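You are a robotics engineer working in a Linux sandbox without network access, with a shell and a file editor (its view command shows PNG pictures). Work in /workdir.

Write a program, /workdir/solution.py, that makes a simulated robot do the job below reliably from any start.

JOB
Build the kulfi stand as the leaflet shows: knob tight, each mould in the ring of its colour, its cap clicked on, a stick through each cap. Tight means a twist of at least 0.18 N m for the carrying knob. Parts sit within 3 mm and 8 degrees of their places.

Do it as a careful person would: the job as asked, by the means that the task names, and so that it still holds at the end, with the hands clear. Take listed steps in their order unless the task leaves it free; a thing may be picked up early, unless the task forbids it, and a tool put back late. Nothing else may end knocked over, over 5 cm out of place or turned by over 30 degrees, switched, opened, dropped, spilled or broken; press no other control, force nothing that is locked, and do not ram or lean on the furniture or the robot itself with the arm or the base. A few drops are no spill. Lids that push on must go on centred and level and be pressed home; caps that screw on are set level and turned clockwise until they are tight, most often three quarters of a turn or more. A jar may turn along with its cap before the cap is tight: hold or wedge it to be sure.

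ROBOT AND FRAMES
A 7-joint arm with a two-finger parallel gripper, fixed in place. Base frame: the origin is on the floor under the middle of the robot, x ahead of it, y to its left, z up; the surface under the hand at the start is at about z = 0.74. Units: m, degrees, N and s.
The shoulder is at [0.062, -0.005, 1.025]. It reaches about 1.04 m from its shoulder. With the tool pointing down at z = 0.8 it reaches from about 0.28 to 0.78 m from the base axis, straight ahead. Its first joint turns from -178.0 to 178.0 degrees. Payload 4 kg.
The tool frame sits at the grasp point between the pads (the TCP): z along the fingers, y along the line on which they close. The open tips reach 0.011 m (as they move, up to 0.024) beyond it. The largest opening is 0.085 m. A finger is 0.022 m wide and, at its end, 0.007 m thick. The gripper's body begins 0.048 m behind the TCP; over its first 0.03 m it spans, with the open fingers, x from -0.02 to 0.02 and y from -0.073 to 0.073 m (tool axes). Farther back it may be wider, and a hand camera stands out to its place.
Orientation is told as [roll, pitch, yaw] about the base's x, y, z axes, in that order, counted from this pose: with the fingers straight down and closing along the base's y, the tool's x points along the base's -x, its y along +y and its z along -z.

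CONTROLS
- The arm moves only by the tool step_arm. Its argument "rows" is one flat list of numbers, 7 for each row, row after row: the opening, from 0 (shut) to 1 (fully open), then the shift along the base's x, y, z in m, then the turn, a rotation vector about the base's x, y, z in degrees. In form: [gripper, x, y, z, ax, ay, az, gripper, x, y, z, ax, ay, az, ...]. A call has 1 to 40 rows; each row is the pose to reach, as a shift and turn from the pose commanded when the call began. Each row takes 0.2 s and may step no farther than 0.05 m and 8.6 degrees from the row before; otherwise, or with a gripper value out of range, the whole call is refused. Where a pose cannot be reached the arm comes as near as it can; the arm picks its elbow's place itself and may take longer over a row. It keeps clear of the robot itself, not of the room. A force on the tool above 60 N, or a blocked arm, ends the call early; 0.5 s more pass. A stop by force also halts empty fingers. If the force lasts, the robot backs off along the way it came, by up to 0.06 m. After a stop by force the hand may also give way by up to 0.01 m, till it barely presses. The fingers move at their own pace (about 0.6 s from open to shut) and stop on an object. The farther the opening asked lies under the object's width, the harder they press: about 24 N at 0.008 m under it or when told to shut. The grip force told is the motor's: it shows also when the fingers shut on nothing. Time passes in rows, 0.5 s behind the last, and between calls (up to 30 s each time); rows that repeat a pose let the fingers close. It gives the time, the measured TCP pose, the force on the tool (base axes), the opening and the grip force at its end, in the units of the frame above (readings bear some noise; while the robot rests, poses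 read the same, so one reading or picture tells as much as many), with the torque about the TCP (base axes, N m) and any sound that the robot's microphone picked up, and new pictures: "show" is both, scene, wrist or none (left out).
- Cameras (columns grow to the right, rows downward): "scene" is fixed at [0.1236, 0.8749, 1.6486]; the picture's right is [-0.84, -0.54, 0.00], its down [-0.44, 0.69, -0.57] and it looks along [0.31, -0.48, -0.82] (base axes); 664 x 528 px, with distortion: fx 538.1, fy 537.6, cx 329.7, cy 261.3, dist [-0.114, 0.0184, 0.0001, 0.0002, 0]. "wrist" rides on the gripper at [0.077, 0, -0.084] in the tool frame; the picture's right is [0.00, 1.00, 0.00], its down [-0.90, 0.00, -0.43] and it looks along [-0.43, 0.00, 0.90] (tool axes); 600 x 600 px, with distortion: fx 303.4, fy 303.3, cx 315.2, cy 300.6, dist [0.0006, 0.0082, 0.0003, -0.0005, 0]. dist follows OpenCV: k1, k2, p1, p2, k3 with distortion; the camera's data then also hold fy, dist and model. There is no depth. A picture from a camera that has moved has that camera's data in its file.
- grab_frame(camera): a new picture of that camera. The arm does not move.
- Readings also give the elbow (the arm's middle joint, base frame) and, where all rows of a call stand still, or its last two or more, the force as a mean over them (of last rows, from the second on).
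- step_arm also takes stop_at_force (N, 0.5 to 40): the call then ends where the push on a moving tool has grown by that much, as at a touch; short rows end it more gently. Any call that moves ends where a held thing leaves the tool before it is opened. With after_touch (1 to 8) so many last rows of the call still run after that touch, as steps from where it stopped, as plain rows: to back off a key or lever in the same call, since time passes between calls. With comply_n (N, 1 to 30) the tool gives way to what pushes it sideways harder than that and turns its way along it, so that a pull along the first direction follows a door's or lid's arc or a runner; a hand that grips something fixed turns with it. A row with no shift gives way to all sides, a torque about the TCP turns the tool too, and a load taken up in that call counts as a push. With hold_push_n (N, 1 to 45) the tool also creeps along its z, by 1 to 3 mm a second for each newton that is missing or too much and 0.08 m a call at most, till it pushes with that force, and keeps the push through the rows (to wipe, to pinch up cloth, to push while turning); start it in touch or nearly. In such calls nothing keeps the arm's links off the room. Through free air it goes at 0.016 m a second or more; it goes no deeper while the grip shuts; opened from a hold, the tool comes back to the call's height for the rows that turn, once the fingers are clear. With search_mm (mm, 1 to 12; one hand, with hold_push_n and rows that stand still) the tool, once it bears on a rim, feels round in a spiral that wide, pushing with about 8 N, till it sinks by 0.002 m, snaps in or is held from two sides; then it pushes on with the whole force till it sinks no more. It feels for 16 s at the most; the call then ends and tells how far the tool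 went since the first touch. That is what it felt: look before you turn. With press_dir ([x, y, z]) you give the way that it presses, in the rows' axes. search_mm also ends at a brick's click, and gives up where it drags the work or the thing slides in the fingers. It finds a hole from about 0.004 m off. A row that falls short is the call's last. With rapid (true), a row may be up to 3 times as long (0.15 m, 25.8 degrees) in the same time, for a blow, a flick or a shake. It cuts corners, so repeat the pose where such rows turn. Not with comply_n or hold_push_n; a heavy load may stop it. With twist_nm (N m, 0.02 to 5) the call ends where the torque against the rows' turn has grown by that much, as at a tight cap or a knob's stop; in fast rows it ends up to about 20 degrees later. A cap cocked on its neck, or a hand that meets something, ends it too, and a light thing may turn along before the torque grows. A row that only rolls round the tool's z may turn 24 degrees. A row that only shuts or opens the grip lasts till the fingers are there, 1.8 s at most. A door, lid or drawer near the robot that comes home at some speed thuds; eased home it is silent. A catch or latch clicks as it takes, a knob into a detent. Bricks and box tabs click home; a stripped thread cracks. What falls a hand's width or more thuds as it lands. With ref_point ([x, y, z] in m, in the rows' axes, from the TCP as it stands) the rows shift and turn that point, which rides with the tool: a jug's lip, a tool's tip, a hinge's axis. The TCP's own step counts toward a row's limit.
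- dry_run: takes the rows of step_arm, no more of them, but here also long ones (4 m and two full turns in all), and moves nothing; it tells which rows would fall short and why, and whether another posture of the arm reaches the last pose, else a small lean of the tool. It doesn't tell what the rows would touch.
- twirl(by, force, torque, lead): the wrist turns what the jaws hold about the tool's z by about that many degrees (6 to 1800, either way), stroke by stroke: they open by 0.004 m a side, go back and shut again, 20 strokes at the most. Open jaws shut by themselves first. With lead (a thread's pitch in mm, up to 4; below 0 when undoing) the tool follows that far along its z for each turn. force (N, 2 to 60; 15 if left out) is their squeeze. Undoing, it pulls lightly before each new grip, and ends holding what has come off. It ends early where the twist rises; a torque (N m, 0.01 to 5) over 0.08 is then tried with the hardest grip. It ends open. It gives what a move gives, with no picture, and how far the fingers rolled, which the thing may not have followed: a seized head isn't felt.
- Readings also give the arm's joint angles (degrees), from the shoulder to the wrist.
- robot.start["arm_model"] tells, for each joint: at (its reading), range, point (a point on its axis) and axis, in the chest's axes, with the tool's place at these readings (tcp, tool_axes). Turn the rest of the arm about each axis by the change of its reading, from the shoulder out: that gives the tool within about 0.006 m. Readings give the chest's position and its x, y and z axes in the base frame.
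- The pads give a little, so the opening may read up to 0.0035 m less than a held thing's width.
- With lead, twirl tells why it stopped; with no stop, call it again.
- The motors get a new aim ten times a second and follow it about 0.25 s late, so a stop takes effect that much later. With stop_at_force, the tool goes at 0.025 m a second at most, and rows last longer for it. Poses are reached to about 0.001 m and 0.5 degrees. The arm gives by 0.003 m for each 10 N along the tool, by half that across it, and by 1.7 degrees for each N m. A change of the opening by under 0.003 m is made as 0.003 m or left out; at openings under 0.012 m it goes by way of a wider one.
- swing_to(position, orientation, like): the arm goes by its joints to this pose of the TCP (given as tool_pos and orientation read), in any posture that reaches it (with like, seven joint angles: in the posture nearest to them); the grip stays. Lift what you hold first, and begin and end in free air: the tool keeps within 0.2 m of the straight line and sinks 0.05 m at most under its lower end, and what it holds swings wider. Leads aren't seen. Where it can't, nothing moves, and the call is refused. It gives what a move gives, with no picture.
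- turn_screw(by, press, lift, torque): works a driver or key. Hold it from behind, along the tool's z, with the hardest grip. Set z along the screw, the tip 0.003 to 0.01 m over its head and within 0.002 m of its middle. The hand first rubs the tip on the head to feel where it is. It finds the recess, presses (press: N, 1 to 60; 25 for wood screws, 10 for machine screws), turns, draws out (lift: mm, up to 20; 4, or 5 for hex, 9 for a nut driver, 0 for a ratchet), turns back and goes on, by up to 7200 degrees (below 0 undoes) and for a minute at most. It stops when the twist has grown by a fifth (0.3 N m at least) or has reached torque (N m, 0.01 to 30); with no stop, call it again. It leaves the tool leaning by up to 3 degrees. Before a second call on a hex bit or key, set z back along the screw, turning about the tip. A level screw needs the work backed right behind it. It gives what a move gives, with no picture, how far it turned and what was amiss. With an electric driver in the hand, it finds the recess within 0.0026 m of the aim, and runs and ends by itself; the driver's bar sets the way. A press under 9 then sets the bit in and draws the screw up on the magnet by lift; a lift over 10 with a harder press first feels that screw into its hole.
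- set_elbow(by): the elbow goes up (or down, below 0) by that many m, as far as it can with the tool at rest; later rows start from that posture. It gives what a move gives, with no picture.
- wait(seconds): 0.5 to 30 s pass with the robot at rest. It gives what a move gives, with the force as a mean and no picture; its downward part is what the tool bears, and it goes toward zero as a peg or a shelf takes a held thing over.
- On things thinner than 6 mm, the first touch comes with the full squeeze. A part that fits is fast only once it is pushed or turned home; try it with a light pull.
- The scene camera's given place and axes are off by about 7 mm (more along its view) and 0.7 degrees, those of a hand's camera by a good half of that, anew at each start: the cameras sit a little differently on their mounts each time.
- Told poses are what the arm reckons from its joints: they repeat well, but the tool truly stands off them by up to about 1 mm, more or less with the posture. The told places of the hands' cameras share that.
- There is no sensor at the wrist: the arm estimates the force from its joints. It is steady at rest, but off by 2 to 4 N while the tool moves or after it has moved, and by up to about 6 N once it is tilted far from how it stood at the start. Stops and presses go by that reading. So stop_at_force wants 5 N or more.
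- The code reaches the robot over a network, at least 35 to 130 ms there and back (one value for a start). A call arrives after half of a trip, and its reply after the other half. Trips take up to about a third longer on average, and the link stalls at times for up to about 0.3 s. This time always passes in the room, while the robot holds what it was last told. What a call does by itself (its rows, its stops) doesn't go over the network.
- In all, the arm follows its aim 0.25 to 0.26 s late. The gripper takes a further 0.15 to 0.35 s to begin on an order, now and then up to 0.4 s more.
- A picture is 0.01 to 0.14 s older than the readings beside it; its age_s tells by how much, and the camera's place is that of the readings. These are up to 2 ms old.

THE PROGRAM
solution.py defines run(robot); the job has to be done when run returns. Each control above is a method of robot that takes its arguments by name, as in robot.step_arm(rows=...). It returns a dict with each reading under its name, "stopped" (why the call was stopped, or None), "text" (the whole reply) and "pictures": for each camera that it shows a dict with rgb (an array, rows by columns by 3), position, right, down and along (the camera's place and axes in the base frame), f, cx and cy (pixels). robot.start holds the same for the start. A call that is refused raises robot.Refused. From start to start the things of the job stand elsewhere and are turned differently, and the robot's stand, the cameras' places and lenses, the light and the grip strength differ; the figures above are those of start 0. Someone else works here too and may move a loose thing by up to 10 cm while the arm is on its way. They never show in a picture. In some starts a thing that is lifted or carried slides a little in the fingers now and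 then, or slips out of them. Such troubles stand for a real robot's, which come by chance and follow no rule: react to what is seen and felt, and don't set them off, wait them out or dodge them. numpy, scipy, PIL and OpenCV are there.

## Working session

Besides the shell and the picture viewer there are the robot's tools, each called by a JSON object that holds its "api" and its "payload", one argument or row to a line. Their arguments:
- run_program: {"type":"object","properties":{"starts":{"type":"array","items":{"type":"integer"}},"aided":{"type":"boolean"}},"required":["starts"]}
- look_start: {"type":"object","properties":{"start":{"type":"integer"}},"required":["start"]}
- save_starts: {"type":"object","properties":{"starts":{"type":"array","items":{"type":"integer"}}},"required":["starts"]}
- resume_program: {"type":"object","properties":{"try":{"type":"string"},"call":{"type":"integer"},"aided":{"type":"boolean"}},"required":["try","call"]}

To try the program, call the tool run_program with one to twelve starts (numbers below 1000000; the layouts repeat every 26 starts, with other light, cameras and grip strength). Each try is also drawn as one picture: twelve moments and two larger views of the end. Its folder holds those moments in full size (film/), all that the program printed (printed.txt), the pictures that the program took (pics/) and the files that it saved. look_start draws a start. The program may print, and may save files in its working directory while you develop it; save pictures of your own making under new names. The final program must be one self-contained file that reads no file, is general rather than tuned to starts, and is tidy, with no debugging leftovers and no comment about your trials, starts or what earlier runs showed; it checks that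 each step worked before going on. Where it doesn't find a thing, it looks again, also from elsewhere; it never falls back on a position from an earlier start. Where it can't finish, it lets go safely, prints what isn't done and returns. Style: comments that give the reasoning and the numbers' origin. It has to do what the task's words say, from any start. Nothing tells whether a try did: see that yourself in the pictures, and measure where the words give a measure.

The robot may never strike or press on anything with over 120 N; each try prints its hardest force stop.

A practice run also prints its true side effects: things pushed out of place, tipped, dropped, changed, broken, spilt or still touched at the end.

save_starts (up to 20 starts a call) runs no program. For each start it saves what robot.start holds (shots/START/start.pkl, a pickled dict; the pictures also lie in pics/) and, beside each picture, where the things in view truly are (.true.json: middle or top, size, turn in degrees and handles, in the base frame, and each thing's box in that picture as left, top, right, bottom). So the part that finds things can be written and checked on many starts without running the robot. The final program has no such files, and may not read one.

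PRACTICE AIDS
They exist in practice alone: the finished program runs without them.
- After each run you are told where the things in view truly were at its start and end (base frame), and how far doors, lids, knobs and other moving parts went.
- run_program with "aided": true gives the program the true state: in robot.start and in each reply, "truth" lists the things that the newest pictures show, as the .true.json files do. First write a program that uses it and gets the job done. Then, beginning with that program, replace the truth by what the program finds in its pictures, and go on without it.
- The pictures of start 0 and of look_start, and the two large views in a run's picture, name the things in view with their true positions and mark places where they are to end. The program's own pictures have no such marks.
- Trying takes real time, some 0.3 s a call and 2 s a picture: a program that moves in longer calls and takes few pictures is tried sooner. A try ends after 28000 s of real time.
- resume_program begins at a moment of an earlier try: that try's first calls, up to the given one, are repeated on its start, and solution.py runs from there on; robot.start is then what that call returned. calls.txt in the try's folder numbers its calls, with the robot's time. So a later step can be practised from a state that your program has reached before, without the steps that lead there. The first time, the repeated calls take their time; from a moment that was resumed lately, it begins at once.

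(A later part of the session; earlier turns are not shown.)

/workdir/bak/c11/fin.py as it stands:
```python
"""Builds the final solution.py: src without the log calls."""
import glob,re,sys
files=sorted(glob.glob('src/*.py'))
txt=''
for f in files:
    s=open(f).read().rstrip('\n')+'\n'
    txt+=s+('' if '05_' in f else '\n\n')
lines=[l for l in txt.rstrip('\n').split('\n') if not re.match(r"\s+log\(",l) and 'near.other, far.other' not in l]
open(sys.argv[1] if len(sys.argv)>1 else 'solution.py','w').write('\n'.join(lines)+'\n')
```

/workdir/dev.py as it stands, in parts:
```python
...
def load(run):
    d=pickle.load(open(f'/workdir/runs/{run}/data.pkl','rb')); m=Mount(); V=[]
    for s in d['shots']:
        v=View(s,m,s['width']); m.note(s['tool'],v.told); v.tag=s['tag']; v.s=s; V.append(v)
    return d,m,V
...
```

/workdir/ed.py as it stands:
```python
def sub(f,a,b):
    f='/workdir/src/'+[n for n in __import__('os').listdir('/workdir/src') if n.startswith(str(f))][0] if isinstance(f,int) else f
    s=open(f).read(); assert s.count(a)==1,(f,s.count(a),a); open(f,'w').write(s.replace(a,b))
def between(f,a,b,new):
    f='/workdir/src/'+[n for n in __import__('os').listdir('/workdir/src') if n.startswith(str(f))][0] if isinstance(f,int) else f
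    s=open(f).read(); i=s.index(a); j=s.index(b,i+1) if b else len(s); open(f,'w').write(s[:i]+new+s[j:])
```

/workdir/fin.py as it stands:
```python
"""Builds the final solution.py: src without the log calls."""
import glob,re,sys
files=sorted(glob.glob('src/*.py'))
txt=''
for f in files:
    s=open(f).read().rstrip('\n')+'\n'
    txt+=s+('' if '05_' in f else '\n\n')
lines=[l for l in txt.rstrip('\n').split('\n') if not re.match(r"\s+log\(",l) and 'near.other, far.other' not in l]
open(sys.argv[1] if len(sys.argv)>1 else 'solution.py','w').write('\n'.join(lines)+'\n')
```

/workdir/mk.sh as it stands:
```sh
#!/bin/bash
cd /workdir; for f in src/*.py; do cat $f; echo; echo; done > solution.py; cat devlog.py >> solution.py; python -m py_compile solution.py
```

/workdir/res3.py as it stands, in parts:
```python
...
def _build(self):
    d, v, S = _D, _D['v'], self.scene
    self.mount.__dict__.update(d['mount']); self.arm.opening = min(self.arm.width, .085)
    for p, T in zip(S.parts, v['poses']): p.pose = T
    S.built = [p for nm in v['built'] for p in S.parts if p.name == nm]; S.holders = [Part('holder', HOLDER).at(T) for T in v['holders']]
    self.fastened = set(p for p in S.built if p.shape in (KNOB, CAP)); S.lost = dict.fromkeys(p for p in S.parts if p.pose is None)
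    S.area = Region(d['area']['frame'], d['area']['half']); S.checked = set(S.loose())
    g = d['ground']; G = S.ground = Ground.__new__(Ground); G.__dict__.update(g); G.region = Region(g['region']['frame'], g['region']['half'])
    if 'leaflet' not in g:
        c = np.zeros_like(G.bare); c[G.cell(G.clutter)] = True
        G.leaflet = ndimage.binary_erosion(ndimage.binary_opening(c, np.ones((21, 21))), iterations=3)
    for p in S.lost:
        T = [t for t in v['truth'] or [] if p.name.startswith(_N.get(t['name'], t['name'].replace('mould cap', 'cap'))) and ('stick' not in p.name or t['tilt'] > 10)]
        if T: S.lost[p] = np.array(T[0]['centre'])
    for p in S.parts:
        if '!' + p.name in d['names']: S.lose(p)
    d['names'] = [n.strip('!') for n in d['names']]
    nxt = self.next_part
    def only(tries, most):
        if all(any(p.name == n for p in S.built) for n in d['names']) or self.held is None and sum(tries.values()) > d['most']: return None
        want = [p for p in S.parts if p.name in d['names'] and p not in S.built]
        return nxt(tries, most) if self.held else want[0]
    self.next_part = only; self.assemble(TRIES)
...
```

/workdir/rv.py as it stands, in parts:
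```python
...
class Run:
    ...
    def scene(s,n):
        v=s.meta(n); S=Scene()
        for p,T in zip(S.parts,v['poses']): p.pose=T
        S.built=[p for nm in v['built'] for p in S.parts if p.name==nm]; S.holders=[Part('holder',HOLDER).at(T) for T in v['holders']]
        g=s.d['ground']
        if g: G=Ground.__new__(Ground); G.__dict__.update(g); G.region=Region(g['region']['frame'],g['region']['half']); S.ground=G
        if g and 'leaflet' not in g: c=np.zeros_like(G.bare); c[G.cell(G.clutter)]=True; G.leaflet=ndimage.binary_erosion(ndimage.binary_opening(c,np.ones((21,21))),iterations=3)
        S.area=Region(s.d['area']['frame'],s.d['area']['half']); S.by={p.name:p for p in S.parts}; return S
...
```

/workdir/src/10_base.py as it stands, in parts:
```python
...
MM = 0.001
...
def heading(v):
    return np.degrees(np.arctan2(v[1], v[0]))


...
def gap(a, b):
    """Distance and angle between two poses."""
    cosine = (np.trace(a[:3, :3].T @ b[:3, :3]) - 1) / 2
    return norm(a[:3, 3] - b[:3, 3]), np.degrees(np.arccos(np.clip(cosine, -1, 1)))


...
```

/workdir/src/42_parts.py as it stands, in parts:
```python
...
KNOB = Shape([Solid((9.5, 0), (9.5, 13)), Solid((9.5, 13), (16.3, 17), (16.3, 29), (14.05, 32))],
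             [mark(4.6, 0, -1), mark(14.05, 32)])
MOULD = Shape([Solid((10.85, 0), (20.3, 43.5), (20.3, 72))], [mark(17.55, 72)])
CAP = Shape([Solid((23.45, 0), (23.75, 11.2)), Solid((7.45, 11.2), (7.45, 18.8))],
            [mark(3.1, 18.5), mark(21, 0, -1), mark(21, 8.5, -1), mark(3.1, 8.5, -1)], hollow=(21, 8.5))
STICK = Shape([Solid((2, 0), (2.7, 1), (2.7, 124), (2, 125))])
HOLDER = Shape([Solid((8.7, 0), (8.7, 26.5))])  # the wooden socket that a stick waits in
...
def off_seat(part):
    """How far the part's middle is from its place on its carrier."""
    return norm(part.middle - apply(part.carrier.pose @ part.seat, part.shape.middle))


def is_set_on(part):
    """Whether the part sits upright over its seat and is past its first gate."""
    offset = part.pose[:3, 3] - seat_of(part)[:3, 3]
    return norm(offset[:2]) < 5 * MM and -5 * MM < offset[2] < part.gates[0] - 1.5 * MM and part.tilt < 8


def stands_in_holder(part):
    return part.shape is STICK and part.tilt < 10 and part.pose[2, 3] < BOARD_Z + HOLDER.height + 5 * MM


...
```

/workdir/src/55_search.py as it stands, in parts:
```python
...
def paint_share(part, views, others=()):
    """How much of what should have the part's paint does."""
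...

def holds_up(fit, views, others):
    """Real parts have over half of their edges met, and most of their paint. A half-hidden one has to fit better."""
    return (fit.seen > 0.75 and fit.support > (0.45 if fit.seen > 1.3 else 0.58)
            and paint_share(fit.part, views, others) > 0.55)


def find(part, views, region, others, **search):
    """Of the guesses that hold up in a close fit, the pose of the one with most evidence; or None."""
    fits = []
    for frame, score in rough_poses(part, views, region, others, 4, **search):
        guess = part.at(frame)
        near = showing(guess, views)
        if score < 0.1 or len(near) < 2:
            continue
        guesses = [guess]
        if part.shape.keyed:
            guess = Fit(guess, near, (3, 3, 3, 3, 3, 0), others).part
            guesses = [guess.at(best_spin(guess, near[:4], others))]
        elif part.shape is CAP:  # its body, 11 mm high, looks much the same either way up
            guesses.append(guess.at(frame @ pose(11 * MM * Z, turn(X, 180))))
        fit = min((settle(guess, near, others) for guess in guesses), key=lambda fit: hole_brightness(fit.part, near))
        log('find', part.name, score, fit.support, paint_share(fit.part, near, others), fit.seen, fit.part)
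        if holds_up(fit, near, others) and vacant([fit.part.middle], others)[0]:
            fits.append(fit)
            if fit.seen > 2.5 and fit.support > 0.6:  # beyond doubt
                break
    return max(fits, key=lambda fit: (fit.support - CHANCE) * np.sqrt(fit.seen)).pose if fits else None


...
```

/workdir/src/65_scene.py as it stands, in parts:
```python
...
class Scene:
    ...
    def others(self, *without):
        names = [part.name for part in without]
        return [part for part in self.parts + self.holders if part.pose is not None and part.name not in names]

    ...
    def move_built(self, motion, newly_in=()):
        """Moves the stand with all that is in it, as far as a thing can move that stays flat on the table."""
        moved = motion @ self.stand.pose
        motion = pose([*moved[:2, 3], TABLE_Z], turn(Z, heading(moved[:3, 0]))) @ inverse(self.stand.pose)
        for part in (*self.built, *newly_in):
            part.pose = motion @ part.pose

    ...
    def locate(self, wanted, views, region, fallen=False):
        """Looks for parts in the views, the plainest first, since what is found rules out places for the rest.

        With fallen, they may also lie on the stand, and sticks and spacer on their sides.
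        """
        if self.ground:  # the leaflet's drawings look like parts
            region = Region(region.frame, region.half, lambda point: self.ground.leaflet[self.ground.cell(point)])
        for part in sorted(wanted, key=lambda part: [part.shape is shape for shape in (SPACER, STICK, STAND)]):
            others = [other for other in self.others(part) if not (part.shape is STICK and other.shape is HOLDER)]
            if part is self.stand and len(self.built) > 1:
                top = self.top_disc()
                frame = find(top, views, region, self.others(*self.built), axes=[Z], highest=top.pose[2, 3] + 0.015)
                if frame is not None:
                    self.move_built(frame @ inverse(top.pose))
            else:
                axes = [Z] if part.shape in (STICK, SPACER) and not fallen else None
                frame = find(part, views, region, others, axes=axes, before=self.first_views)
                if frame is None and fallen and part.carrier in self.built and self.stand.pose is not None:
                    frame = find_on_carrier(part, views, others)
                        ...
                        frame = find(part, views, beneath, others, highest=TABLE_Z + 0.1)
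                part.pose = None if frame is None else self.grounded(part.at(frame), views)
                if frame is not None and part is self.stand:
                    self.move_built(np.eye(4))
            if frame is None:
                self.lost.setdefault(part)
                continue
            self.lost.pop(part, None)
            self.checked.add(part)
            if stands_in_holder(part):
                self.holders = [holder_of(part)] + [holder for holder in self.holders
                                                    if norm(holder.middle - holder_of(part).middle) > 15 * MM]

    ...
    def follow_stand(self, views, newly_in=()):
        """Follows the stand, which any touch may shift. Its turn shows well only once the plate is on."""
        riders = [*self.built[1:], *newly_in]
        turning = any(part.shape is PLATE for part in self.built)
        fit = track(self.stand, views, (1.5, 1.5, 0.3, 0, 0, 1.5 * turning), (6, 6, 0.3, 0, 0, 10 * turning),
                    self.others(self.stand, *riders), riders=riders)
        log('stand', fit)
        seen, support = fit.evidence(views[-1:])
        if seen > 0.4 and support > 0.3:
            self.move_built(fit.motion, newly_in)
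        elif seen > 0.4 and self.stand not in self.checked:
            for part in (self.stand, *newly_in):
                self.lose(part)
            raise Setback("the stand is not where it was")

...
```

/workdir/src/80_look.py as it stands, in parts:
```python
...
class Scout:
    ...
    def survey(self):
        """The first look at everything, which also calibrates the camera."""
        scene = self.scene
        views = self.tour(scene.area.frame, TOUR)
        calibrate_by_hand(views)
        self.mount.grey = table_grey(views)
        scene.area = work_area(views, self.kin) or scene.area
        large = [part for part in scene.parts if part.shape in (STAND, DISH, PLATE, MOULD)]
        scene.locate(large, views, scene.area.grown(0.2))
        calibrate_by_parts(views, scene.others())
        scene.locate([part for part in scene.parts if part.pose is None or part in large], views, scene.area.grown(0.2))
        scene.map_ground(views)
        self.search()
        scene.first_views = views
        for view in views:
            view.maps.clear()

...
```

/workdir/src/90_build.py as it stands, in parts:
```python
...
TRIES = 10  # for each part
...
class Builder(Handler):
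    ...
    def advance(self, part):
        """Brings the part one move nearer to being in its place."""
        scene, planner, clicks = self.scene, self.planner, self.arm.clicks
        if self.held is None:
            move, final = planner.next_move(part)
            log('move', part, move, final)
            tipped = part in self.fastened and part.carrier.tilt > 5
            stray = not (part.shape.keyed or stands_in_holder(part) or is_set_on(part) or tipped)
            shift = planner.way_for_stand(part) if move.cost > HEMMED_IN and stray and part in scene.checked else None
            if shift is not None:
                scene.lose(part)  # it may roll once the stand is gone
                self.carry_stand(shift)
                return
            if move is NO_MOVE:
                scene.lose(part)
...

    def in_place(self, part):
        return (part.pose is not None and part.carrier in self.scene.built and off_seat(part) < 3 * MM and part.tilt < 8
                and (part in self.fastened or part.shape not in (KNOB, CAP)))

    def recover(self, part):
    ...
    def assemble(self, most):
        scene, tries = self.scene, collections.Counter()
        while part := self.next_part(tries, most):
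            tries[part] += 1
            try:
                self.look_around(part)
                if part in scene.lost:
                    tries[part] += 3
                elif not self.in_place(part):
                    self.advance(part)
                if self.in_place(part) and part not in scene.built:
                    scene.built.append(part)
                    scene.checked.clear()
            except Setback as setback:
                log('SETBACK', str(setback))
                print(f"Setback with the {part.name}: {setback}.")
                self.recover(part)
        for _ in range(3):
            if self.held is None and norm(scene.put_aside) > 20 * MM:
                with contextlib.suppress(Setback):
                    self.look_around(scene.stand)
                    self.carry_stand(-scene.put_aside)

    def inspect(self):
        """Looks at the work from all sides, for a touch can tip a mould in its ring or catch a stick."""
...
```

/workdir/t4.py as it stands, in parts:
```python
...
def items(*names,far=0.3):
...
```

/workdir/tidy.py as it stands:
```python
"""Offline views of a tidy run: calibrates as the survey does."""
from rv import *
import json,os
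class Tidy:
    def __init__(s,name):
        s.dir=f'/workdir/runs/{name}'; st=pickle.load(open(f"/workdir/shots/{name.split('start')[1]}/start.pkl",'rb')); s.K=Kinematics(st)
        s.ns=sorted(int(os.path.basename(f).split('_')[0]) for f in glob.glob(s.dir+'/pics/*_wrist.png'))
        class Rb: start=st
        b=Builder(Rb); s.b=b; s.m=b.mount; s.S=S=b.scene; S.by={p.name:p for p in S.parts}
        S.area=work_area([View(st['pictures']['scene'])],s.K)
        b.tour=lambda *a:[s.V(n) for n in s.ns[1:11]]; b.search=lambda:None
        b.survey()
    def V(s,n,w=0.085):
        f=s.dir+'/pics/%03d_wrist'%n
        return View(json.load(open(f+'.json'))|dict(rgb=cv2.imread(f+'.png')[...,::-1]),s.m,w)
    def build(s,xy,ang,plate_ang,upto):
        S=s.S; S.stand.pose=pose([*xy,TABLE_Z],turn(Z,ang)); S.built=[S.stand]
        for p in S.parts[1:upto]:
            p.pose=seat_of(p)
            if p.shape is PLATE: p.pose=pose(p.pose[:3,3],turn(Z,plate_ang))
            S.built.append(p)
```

```bash
cd /workdir && python - <<'E'
from ed import *
sub(65,'''        if seen > 0.4 and support > 0.3:
            self.move_built(fit.motion, newly_in)
        elif seen > 0.4 and self.stand not in self.checked:
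''','''        if seen > 0.3 and support > (0.3 if turning else 0.4):  # a few plain rims are more easily met by chance
            self.move_built(fit.motion, newly_in)
        elif seen > 0.3 and self.stand not in self.checked:
''')
sub(65,'''            others = [other for other in self.others(part) if not (part.shape is STICK and other.shape is HOLDER)]
''','''            others = [other for other in self.others(part) if not (part.shape is STICK and other.shape is HOLDER)]
            was = part.pose
''')
sub(65,'''            self.checked.add(part)
            if stands_in_holder(part):
''','''            if was is None or gap(was, part.pose)[0] < 5 * MM:  # a stand that has been moved may be moved again
                self.checked.add(part)
            if stands_in_holder(part):
''')
sub(80,'''        scene.first_views = views
''','''        scene.first_views = views
        scene.checked.clear()  # the survey takes so long that anything may have been moved by its end
''')
between(55,'def holds_up(','def find(','''def holds_up(fit, views, others):
    """Real parts have over half of their edges met, and most of their paint. A half-hidden one has to fit better.

    So has a fallen stick, and all along its length, or a board's edge or one of its shorter cleats would pass for it.
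    """
    least = 0.45 if fit.seen > 1.3 else 0.58
    if fit.part.shape is STICK and 45 < fit.part.tilt < 135:
        quarters = np.concatenate([found.local[:, 2] for found in fit.matches]) // (STICK.height / 4)
        support, least = np.concatenate([found.support() for found in fit.matches]), max(least, 0.53)
        if any(support[quarters == n].sum() < 0.2 * (quarters == n).sum() - 2 for n in range(4)):
            return False
    return fit.seen > 0.75 and fit.support > least and paint_share(fit.part, views, others) > 0.55


''')
sub(42,'''def is_set_on(part):''','''def hung_up(part):
    """Whether a mould, or the one under a cap, has caught a little high and aslant. A seated one reads under 3 deg."""
    mould = part.carrier if part.shape is CAP else part
    return mould.shape is MOULD and (mould.tilt > 3.5 or part is mould and off_seat(mould) > 2 * MM)


def is_set_on(part):''')
sub(90,"tipped = part in self.fastened and part.carrier.tilt > 5","tipped = part in self.fastened and hung_up(part)")
sub(90,'''    def in_place(self, part):
        return (part.pose is not None and part.carrier in self.scene.built and off_seat(part) < 3 * MM and part.tilt < 8
                and (part in self.fastened or part.shape not in (KNOB, CAP)))
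''','''    def in_place(self, part, fussy=True):
        """Within the job's 3 mm and 8 degrees, and fastened. With fussy, a mould has to be right down in its ring."""
        return (part.pose is not None and part.carrier in self.scene.built and off_seat(part) < 3 * MM and part.tilt < 8
                and (part in self.fastened or part.shape not in (KNOB, CAP)) and not (fussy and hung_up(part)))
''')
sub(90,'''                elif not self.in_place(part):
                    self.advance(part)
                if self.in_place(part) and part not in scene.built:
''','''                elif not self.in_place(part, fussy=tries[part] <= 3):
                    self.advance(part)
                if self.in_place(part, fussy=tries[part] < 3) and part not in scene.built:
''')
E
grep -n -A62 "def next_move" src/70_plan.py; python fin.py /tmp/f.py; awk 'length>120' /tmp/f.py
```

```text
251:    def next_move(self, part):
252-        """The move to the part's seat or, if there is no good one, to a rest; and whether it is the former."""
253-        direct = self.to_seat(part)
254-        if direct.cost > AWKWARD and not stands_in_holder(part):
255-            move = self.best_move(part, [*grasps(part), *pinches(part)], self.rests(part), REST_RISE)
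256-            onward = self.to_seat(part.at(move.goal)).cost if move.cost < np.inf and move.goal[2, 2] > 0.9 else 0
257-            if max(move.cost, onward) < direct.cost - 1:
258-                return move, False
259-        return direct, True
260-
261-    def way_for_stand(self, part):
262-        """The shift of the stand over free table that gives most room to a part beside it; None if none would help."""
263-        scene, here, stay = self.scene, self.scene.stand.pose[:3, 3], np.zeros(3)
264-        room, points = Room(scene, [part, *scene.built]), apply(part.pose, part.shape.surface)
265-        walls = KDTree(np.vstack([room.things, room.boards])[:, :2])
266-
267-        def distances(shift):
268-            return norm((points - here - shift)[:, :2])
269-
270-        def gaps(shift):
271-            return np.array([walls.query((here + shift)[:2])[0], distances(shift).min()]) - STAND.radius
272-
273-        def free(shift):  # what it all but touches now, it may pass as closely
274-            return norm(scene.put_aside + shift) < 0.15 and all(gaps(shift) > np.minimum(gaps(stay), 10 * MM) - 2 * MM)
275-
276-        def merit(shift):  # at 0.17 m from the post the hand has all the room it needs; at 0.55 m the arm works best
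277-            return (np.minimum(distances(shift), 0.17).mean() - 0.1 * norm(shift)
278-                    - 0.2 * abs(self.kin.radius(here + shift) - 0.55))
279-
280-        best = max((shift for way in range(0, 360, 5)
281-                    for shift in itertools.takewhile(free, np.outer(np.arange(0.01, 0.15, 0.01), towards(way)))),
282-                   key=merit, default=stay)
283-        return best if merit(best) > merit(stay) + 5 * MM and STAND.radius < distances(stay).mean() < 0.17 else None
284-
285-    def stand_grip(self, handle, shift):
286-        """The tool's pose, in the stand's frame, in which to carry the stand by this part of it; or None."""
287-        zone, room, options = ZONES[handle.shape][0], Room(self.scene, [handle]), []
288-        for spin, slant in itertools.product(range(0, 360, 15), range(-24, 25, 8)):
289-            places, bearing, _ = pad_places(zone, slant)
290-            tool = handle.pose @ pose(axes=turn(Z, spin)) @ pose(places[bearing.argmax()], tool_axes(0, slant))
291-            cost = self.strain(tool, 45 * MM) + self.strain(shifted(tool, shift), 45 * MM)
292-            options.append((cost + abs(tool[:3, 0] @ unit(shift)), tool))  # between the pads it could swivel
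293-        cost, tool = cheapest(sorted(options, key=cost_of),
294-                              lambda tool: self.crowding(room, tool, [(zone.width + 14) * MM], 45 * MM), 99)
295-        return inverse(self.scene.stand.pose) @ tool if cost < np.inf else None
296-
297-    def column(self, tool, height, step=0.02):
298-        rises = np.linspace(0, height - tool[2, 3], int((height - tool[2, 3]) / step) + 2)[1:]
299-        return [tool] + [self.kin.drawn_in(shifted(tool, rise * Z)) for rise in rises]
300-
301-    def way_out(self, start, room_at):
302-        """The shortest way, in small steps, from under the plate or the knob to where the hand can go straight up."""
303-        def free(tool):
304-            return self.kin.margin(tool) > least_margin and all(room_at(tool) >= need)
305-
306-        least_margin, need = min(-6, self.kin.margin(start) - 3), np.minimum(room_at(start) - 1.5 * MM, LEAST_ROOM)
307-        ways, seen = [((0, 0, 0), [start])], {(0, 0, 0)}
308-        for cell, way in ways:
309-            if all(map(free, self.column(way[-1], way[-1][2, 3] + 0.07, 8 * MM))):
310-                return way
311-            for onward in map(tuple, np.add(cell, list(itertools.product((0, -1, 1), (0, -1, 1), (1, 0))))):
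312-                tool = shifted(start, 7 * MM * np.array(onward))
313-                if onward not in seen and len(seen) < 1500 and free(tool):
```

```bash
cd /workdir && tail -4 runs/052_start170/calls.txt; python - <<'E'
s=open('res3.py').read()
s=s.replace("    nxt = self.next_part\n","    if d['names'] == ['INSPECT']:\n        self.inspect(); self.assemble(TRIES // 2); return\n    nxt = self.next_part\n")
open('res3.py','w').write(s)
s=open('tidy.py').read()
s+='''    def dump(s,n,call):
        S=s.S; g=S.ground; P=json.load(open(s.dir+'/pics/%03d_wrist.json'%n))
        v=P|dict(n=n,call=call,truth=None,poses=[p.pose for p in S.parts],built=[p.name for p in S.built],held=None,holders=[h.pose for h in S.holders])
        pickle.dump(dict(views=[v],snaps=[],mount=s.m.__dict__,area=S.area.__dict__|dict(barred=0),ground=g.__dict__|dict(region=g.region.__dict__|dict(barred=0)),start={k:x for k,x in s.b.arm.robot.start.items() if k!='pictures'}),open(s.dir+'/dev.pkl','wb'))
'''
open('tidy.py','w').write(s)
E
cat > t97.py <<'E'
from tidy import *
T=Tidy('052_start163'); T.dump(41,30)
T=Tidy('052_start170'); a=heading(np.array([.604-.553,-.403+.397]))-45; T.build((.553,-.397),-139,a,17); T.dump(668,614)
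E
export OMP_NUM_THREADS=1 OPENBLAS_NUM_THREADS=1; python t97.py | tail -3; python res3.py "052_start163:30:drip dish,holder plate:5" "052_start170:614:INSPECT:5"
```

```text
612 1465.1 s step_arm
613 1465.9 s step_arm
614 1470.9 s step_arm
615 1472.9 s step_arm
grounded green mould 2.5718005810430045
052_start163 resume at call 30
052_start170 resume at call 614
```

{"api": "resume_program", "payload": {
  "try": "052_start163",
  "call": 30,
  "aided": true
}}

```text
start 163: the program ran to its end; ended at 227 s after 56 calls; force stops 0; side effects: none; picture: runs/054_start163/film.png
truly, at the start (base frame, m): kulfi stand middle [0.676, 0.31, 0.806], turned -89.0 degrees; drip dish middle [0.755, 0.505, 0.759], turned -90.0 degrees; holder plate middle [0.546, 0.534, 0.767], turned -140.0 degrees; spacer tube middle [0.698, 0.187, 0.771], turned 166.0 degrees; red mould middle [0.765, 0.017, 0.786], turned -90.0 degrees; bamboo stick middle [0.58, 0.157, 0.812], turned -90.0 degrees; yellow mould middle [0.765, 0.157, 0.786], turned -90.0 degrees; bamboo stick middle [0.58, 0.122, 0.812], turned -90.0 degrees; green mould middle [0.838, -0.078, 0.776], turned -148.0 degrees; bamboo stick middle [0.58, 0.087, 0.812], turned -90.0 degrees; blue mould middle [0.765, 0.087, 0.786], turned -90.0 degrees; bamboo stick middle [0.58, 0.052, 0.812], turned -90.0 degrees; carrying knob middle [0.603, -0.082, 0.766], turned -159.0 degrees; red mould cap middle [0.634, 0.16, 0.76], turned 83.0 degrees; yellow mould cap middle [0.688, -0.087, 0.76], turned -149.0 degrees; green mould cap middle [0.703, 0.109, 0.76], turned 16.0 degrees
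truly, at the end (base frame, m): kulfi stand middle [0.589, 0.304, 0.806], turned -76.0 degrees; drip dish middle [0.589, 0.305, 0.759], turned 14.0 degrees; holder plate middle [0.589, 0.305, 0.807], turned -76.0 degrees; spacer tube middle [0.698, 0.187, 0.771], turned 166.0 degrees; red mould middle [0.765, 0.017, 0.786], turned -90.0 degrees; bamboo stick middle [0.58, 0.157, 0.812], turned -90.0 degrees; yellow mould middle [0.765, 0.157, 0.786], turned -90.0 degrees; bamboo stick middle [0.58, 0.122, 0.812], turned -90.0 degrees; green mould middle [0.838, -0.078, 0.776], turned -148.0 degrees; bamboo stick middle [0.58, 0.087, 0.812], turned -90.0 degrees; blue mould middle [0.765, 0.087, 0.786], turned -90.0 degrees; bamboo stick middle [0.58, 0.052, 0.812], turned -90.0 degrees; carrying knob middle [0.603, -0.082, 0.766], turned -159.0 degrees; red mould cap middle [0.634, 0.16, 0.76], turned 83.0 degrees; yellow mould cap middle [0.688, -0.087, 0.76], turned -149.0 degrees; green mould cap middle [0.703, 0.109, 0.76], turned 16.0 degrees
Not done: spacer tube, knob, blue mould, green mould, yellow mould, red mould, blue cap, green cap, yellow cap, red cap, stick for the blue cap, stick for the green cap, stick for the yellow cap, stick for the red cap.
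```

{"api": "resume_program", "payload": {
  "try": "052_start170",
  "call": 614,
  "aided": true
}}

```text
start 170: the program ran to its end; ended at 1531 s after 32 calls; force stops 0; side effects: none; picture: runs/055_start170/film.png
truly, at the start (base frame, m): kulfi stand middle [0.554, -0.398, 0.806], turned -136.0 degrees; drip dish middle [0.758, -0.308, 0.759], turned -135.0 degrees; holder plate middle [0.651, -0.134, 0.766], turned -172.0 degrees; spacer tube middle [0.38, -0.503, 0.771], turned -134.0 degrees; red mould middle [0.387, -0.697, 0.786], turned -151.0 degrees; bamboo stick middle [0.38, -0.441, 0.812], turned -135.0 degrees; yellow mould middle [0.473, -0.538, 0.786], turned -167.0 degrees; bamboo stick middle [0.355, -0.465, 0.812], turned -135.0 degrees; green mould middle [0.401, -0.796, 0.758], turned -148.0 degrees; bamboo stick middle [0.33, -0.49, 0.812], turned -135.0 degrees; blue mould middle [0.461, -0.621, 0.786], turned -135.0 degrees; bamboo stick middle [0.305, -0.515, 0.812], turned -135.0 degrees; carrying knob middle [0.23, -0.643, 0.766], turned 24.0 degrees; red mould cap middle [0.431, -0.465, 0.76], turned 99.0 degrees; yellow mould cap middle [0.286, -0.698, 0.76], turned -75.0 degrees; green mould cap middle [0.401, -0.561, 0.76], turned -135.0 degrees
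truly, at the end (base frame, m): kulfi stand middle [0.553, -0.397, 0.806], turned -139.0 degrees; drip dish middle [0.553, -0.397, 0.759], turned -50.0 degrees; holder plate middle [0.553, -0.397, 0.807], turned -142.0 degrees; spacer tube middle [0.553, -0.397, 0.838], turned -117.0 degrees; red mould middle [0.559, -0.347, 0.79], turned -164.0 degrees; bamboo stick middle [0.559, -0.347, 0.82], turned 173.0 degrees; yellow mould middle [0.502, -0.391, 0.79], turned -160.0 degrees; bamboo stick middle [0.547, -0.448, 0.82], turned -86.0 degrees; green mould middle [0.547, -0.448, 0.79], turned -61.0 degrees; bamboo stick middle [0.603, -0.403, 0.821], turned 65.0 degrees; blue mould middle [0.603, -0.403, 0.79], turned -93.0 degrees; bamboo stick middle [0.503, -0.392, 0.821], turned -66.0 degrees; carrying knob middle [0.553, -0.397, 0.876], turned 55.0 degrees; red mould cap middle [0.559, -0.347, 0.827], turned 66.0 degrees; yellow mould cap middle [0.502, -0.391, 0.827], turned -2.0 degrees; green mould cap middle [0.547, -0.448, 0.827], turned -137.0 degrees
The kulfi stand is built.
```

```bash
cd /workdir && mkdir -p bak/c18 && cp src/*.py bak/c18/ && python fin.py; python chk.py; awk 'length>120' solution.py | wc -l; grep -c "log(" solution.py; python -m py_compile solution.py && wc solution.py; cp solution.py bak/final_056.py
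```

```text
unused global run
0
0
  2655  17571 138757 solution.py
```

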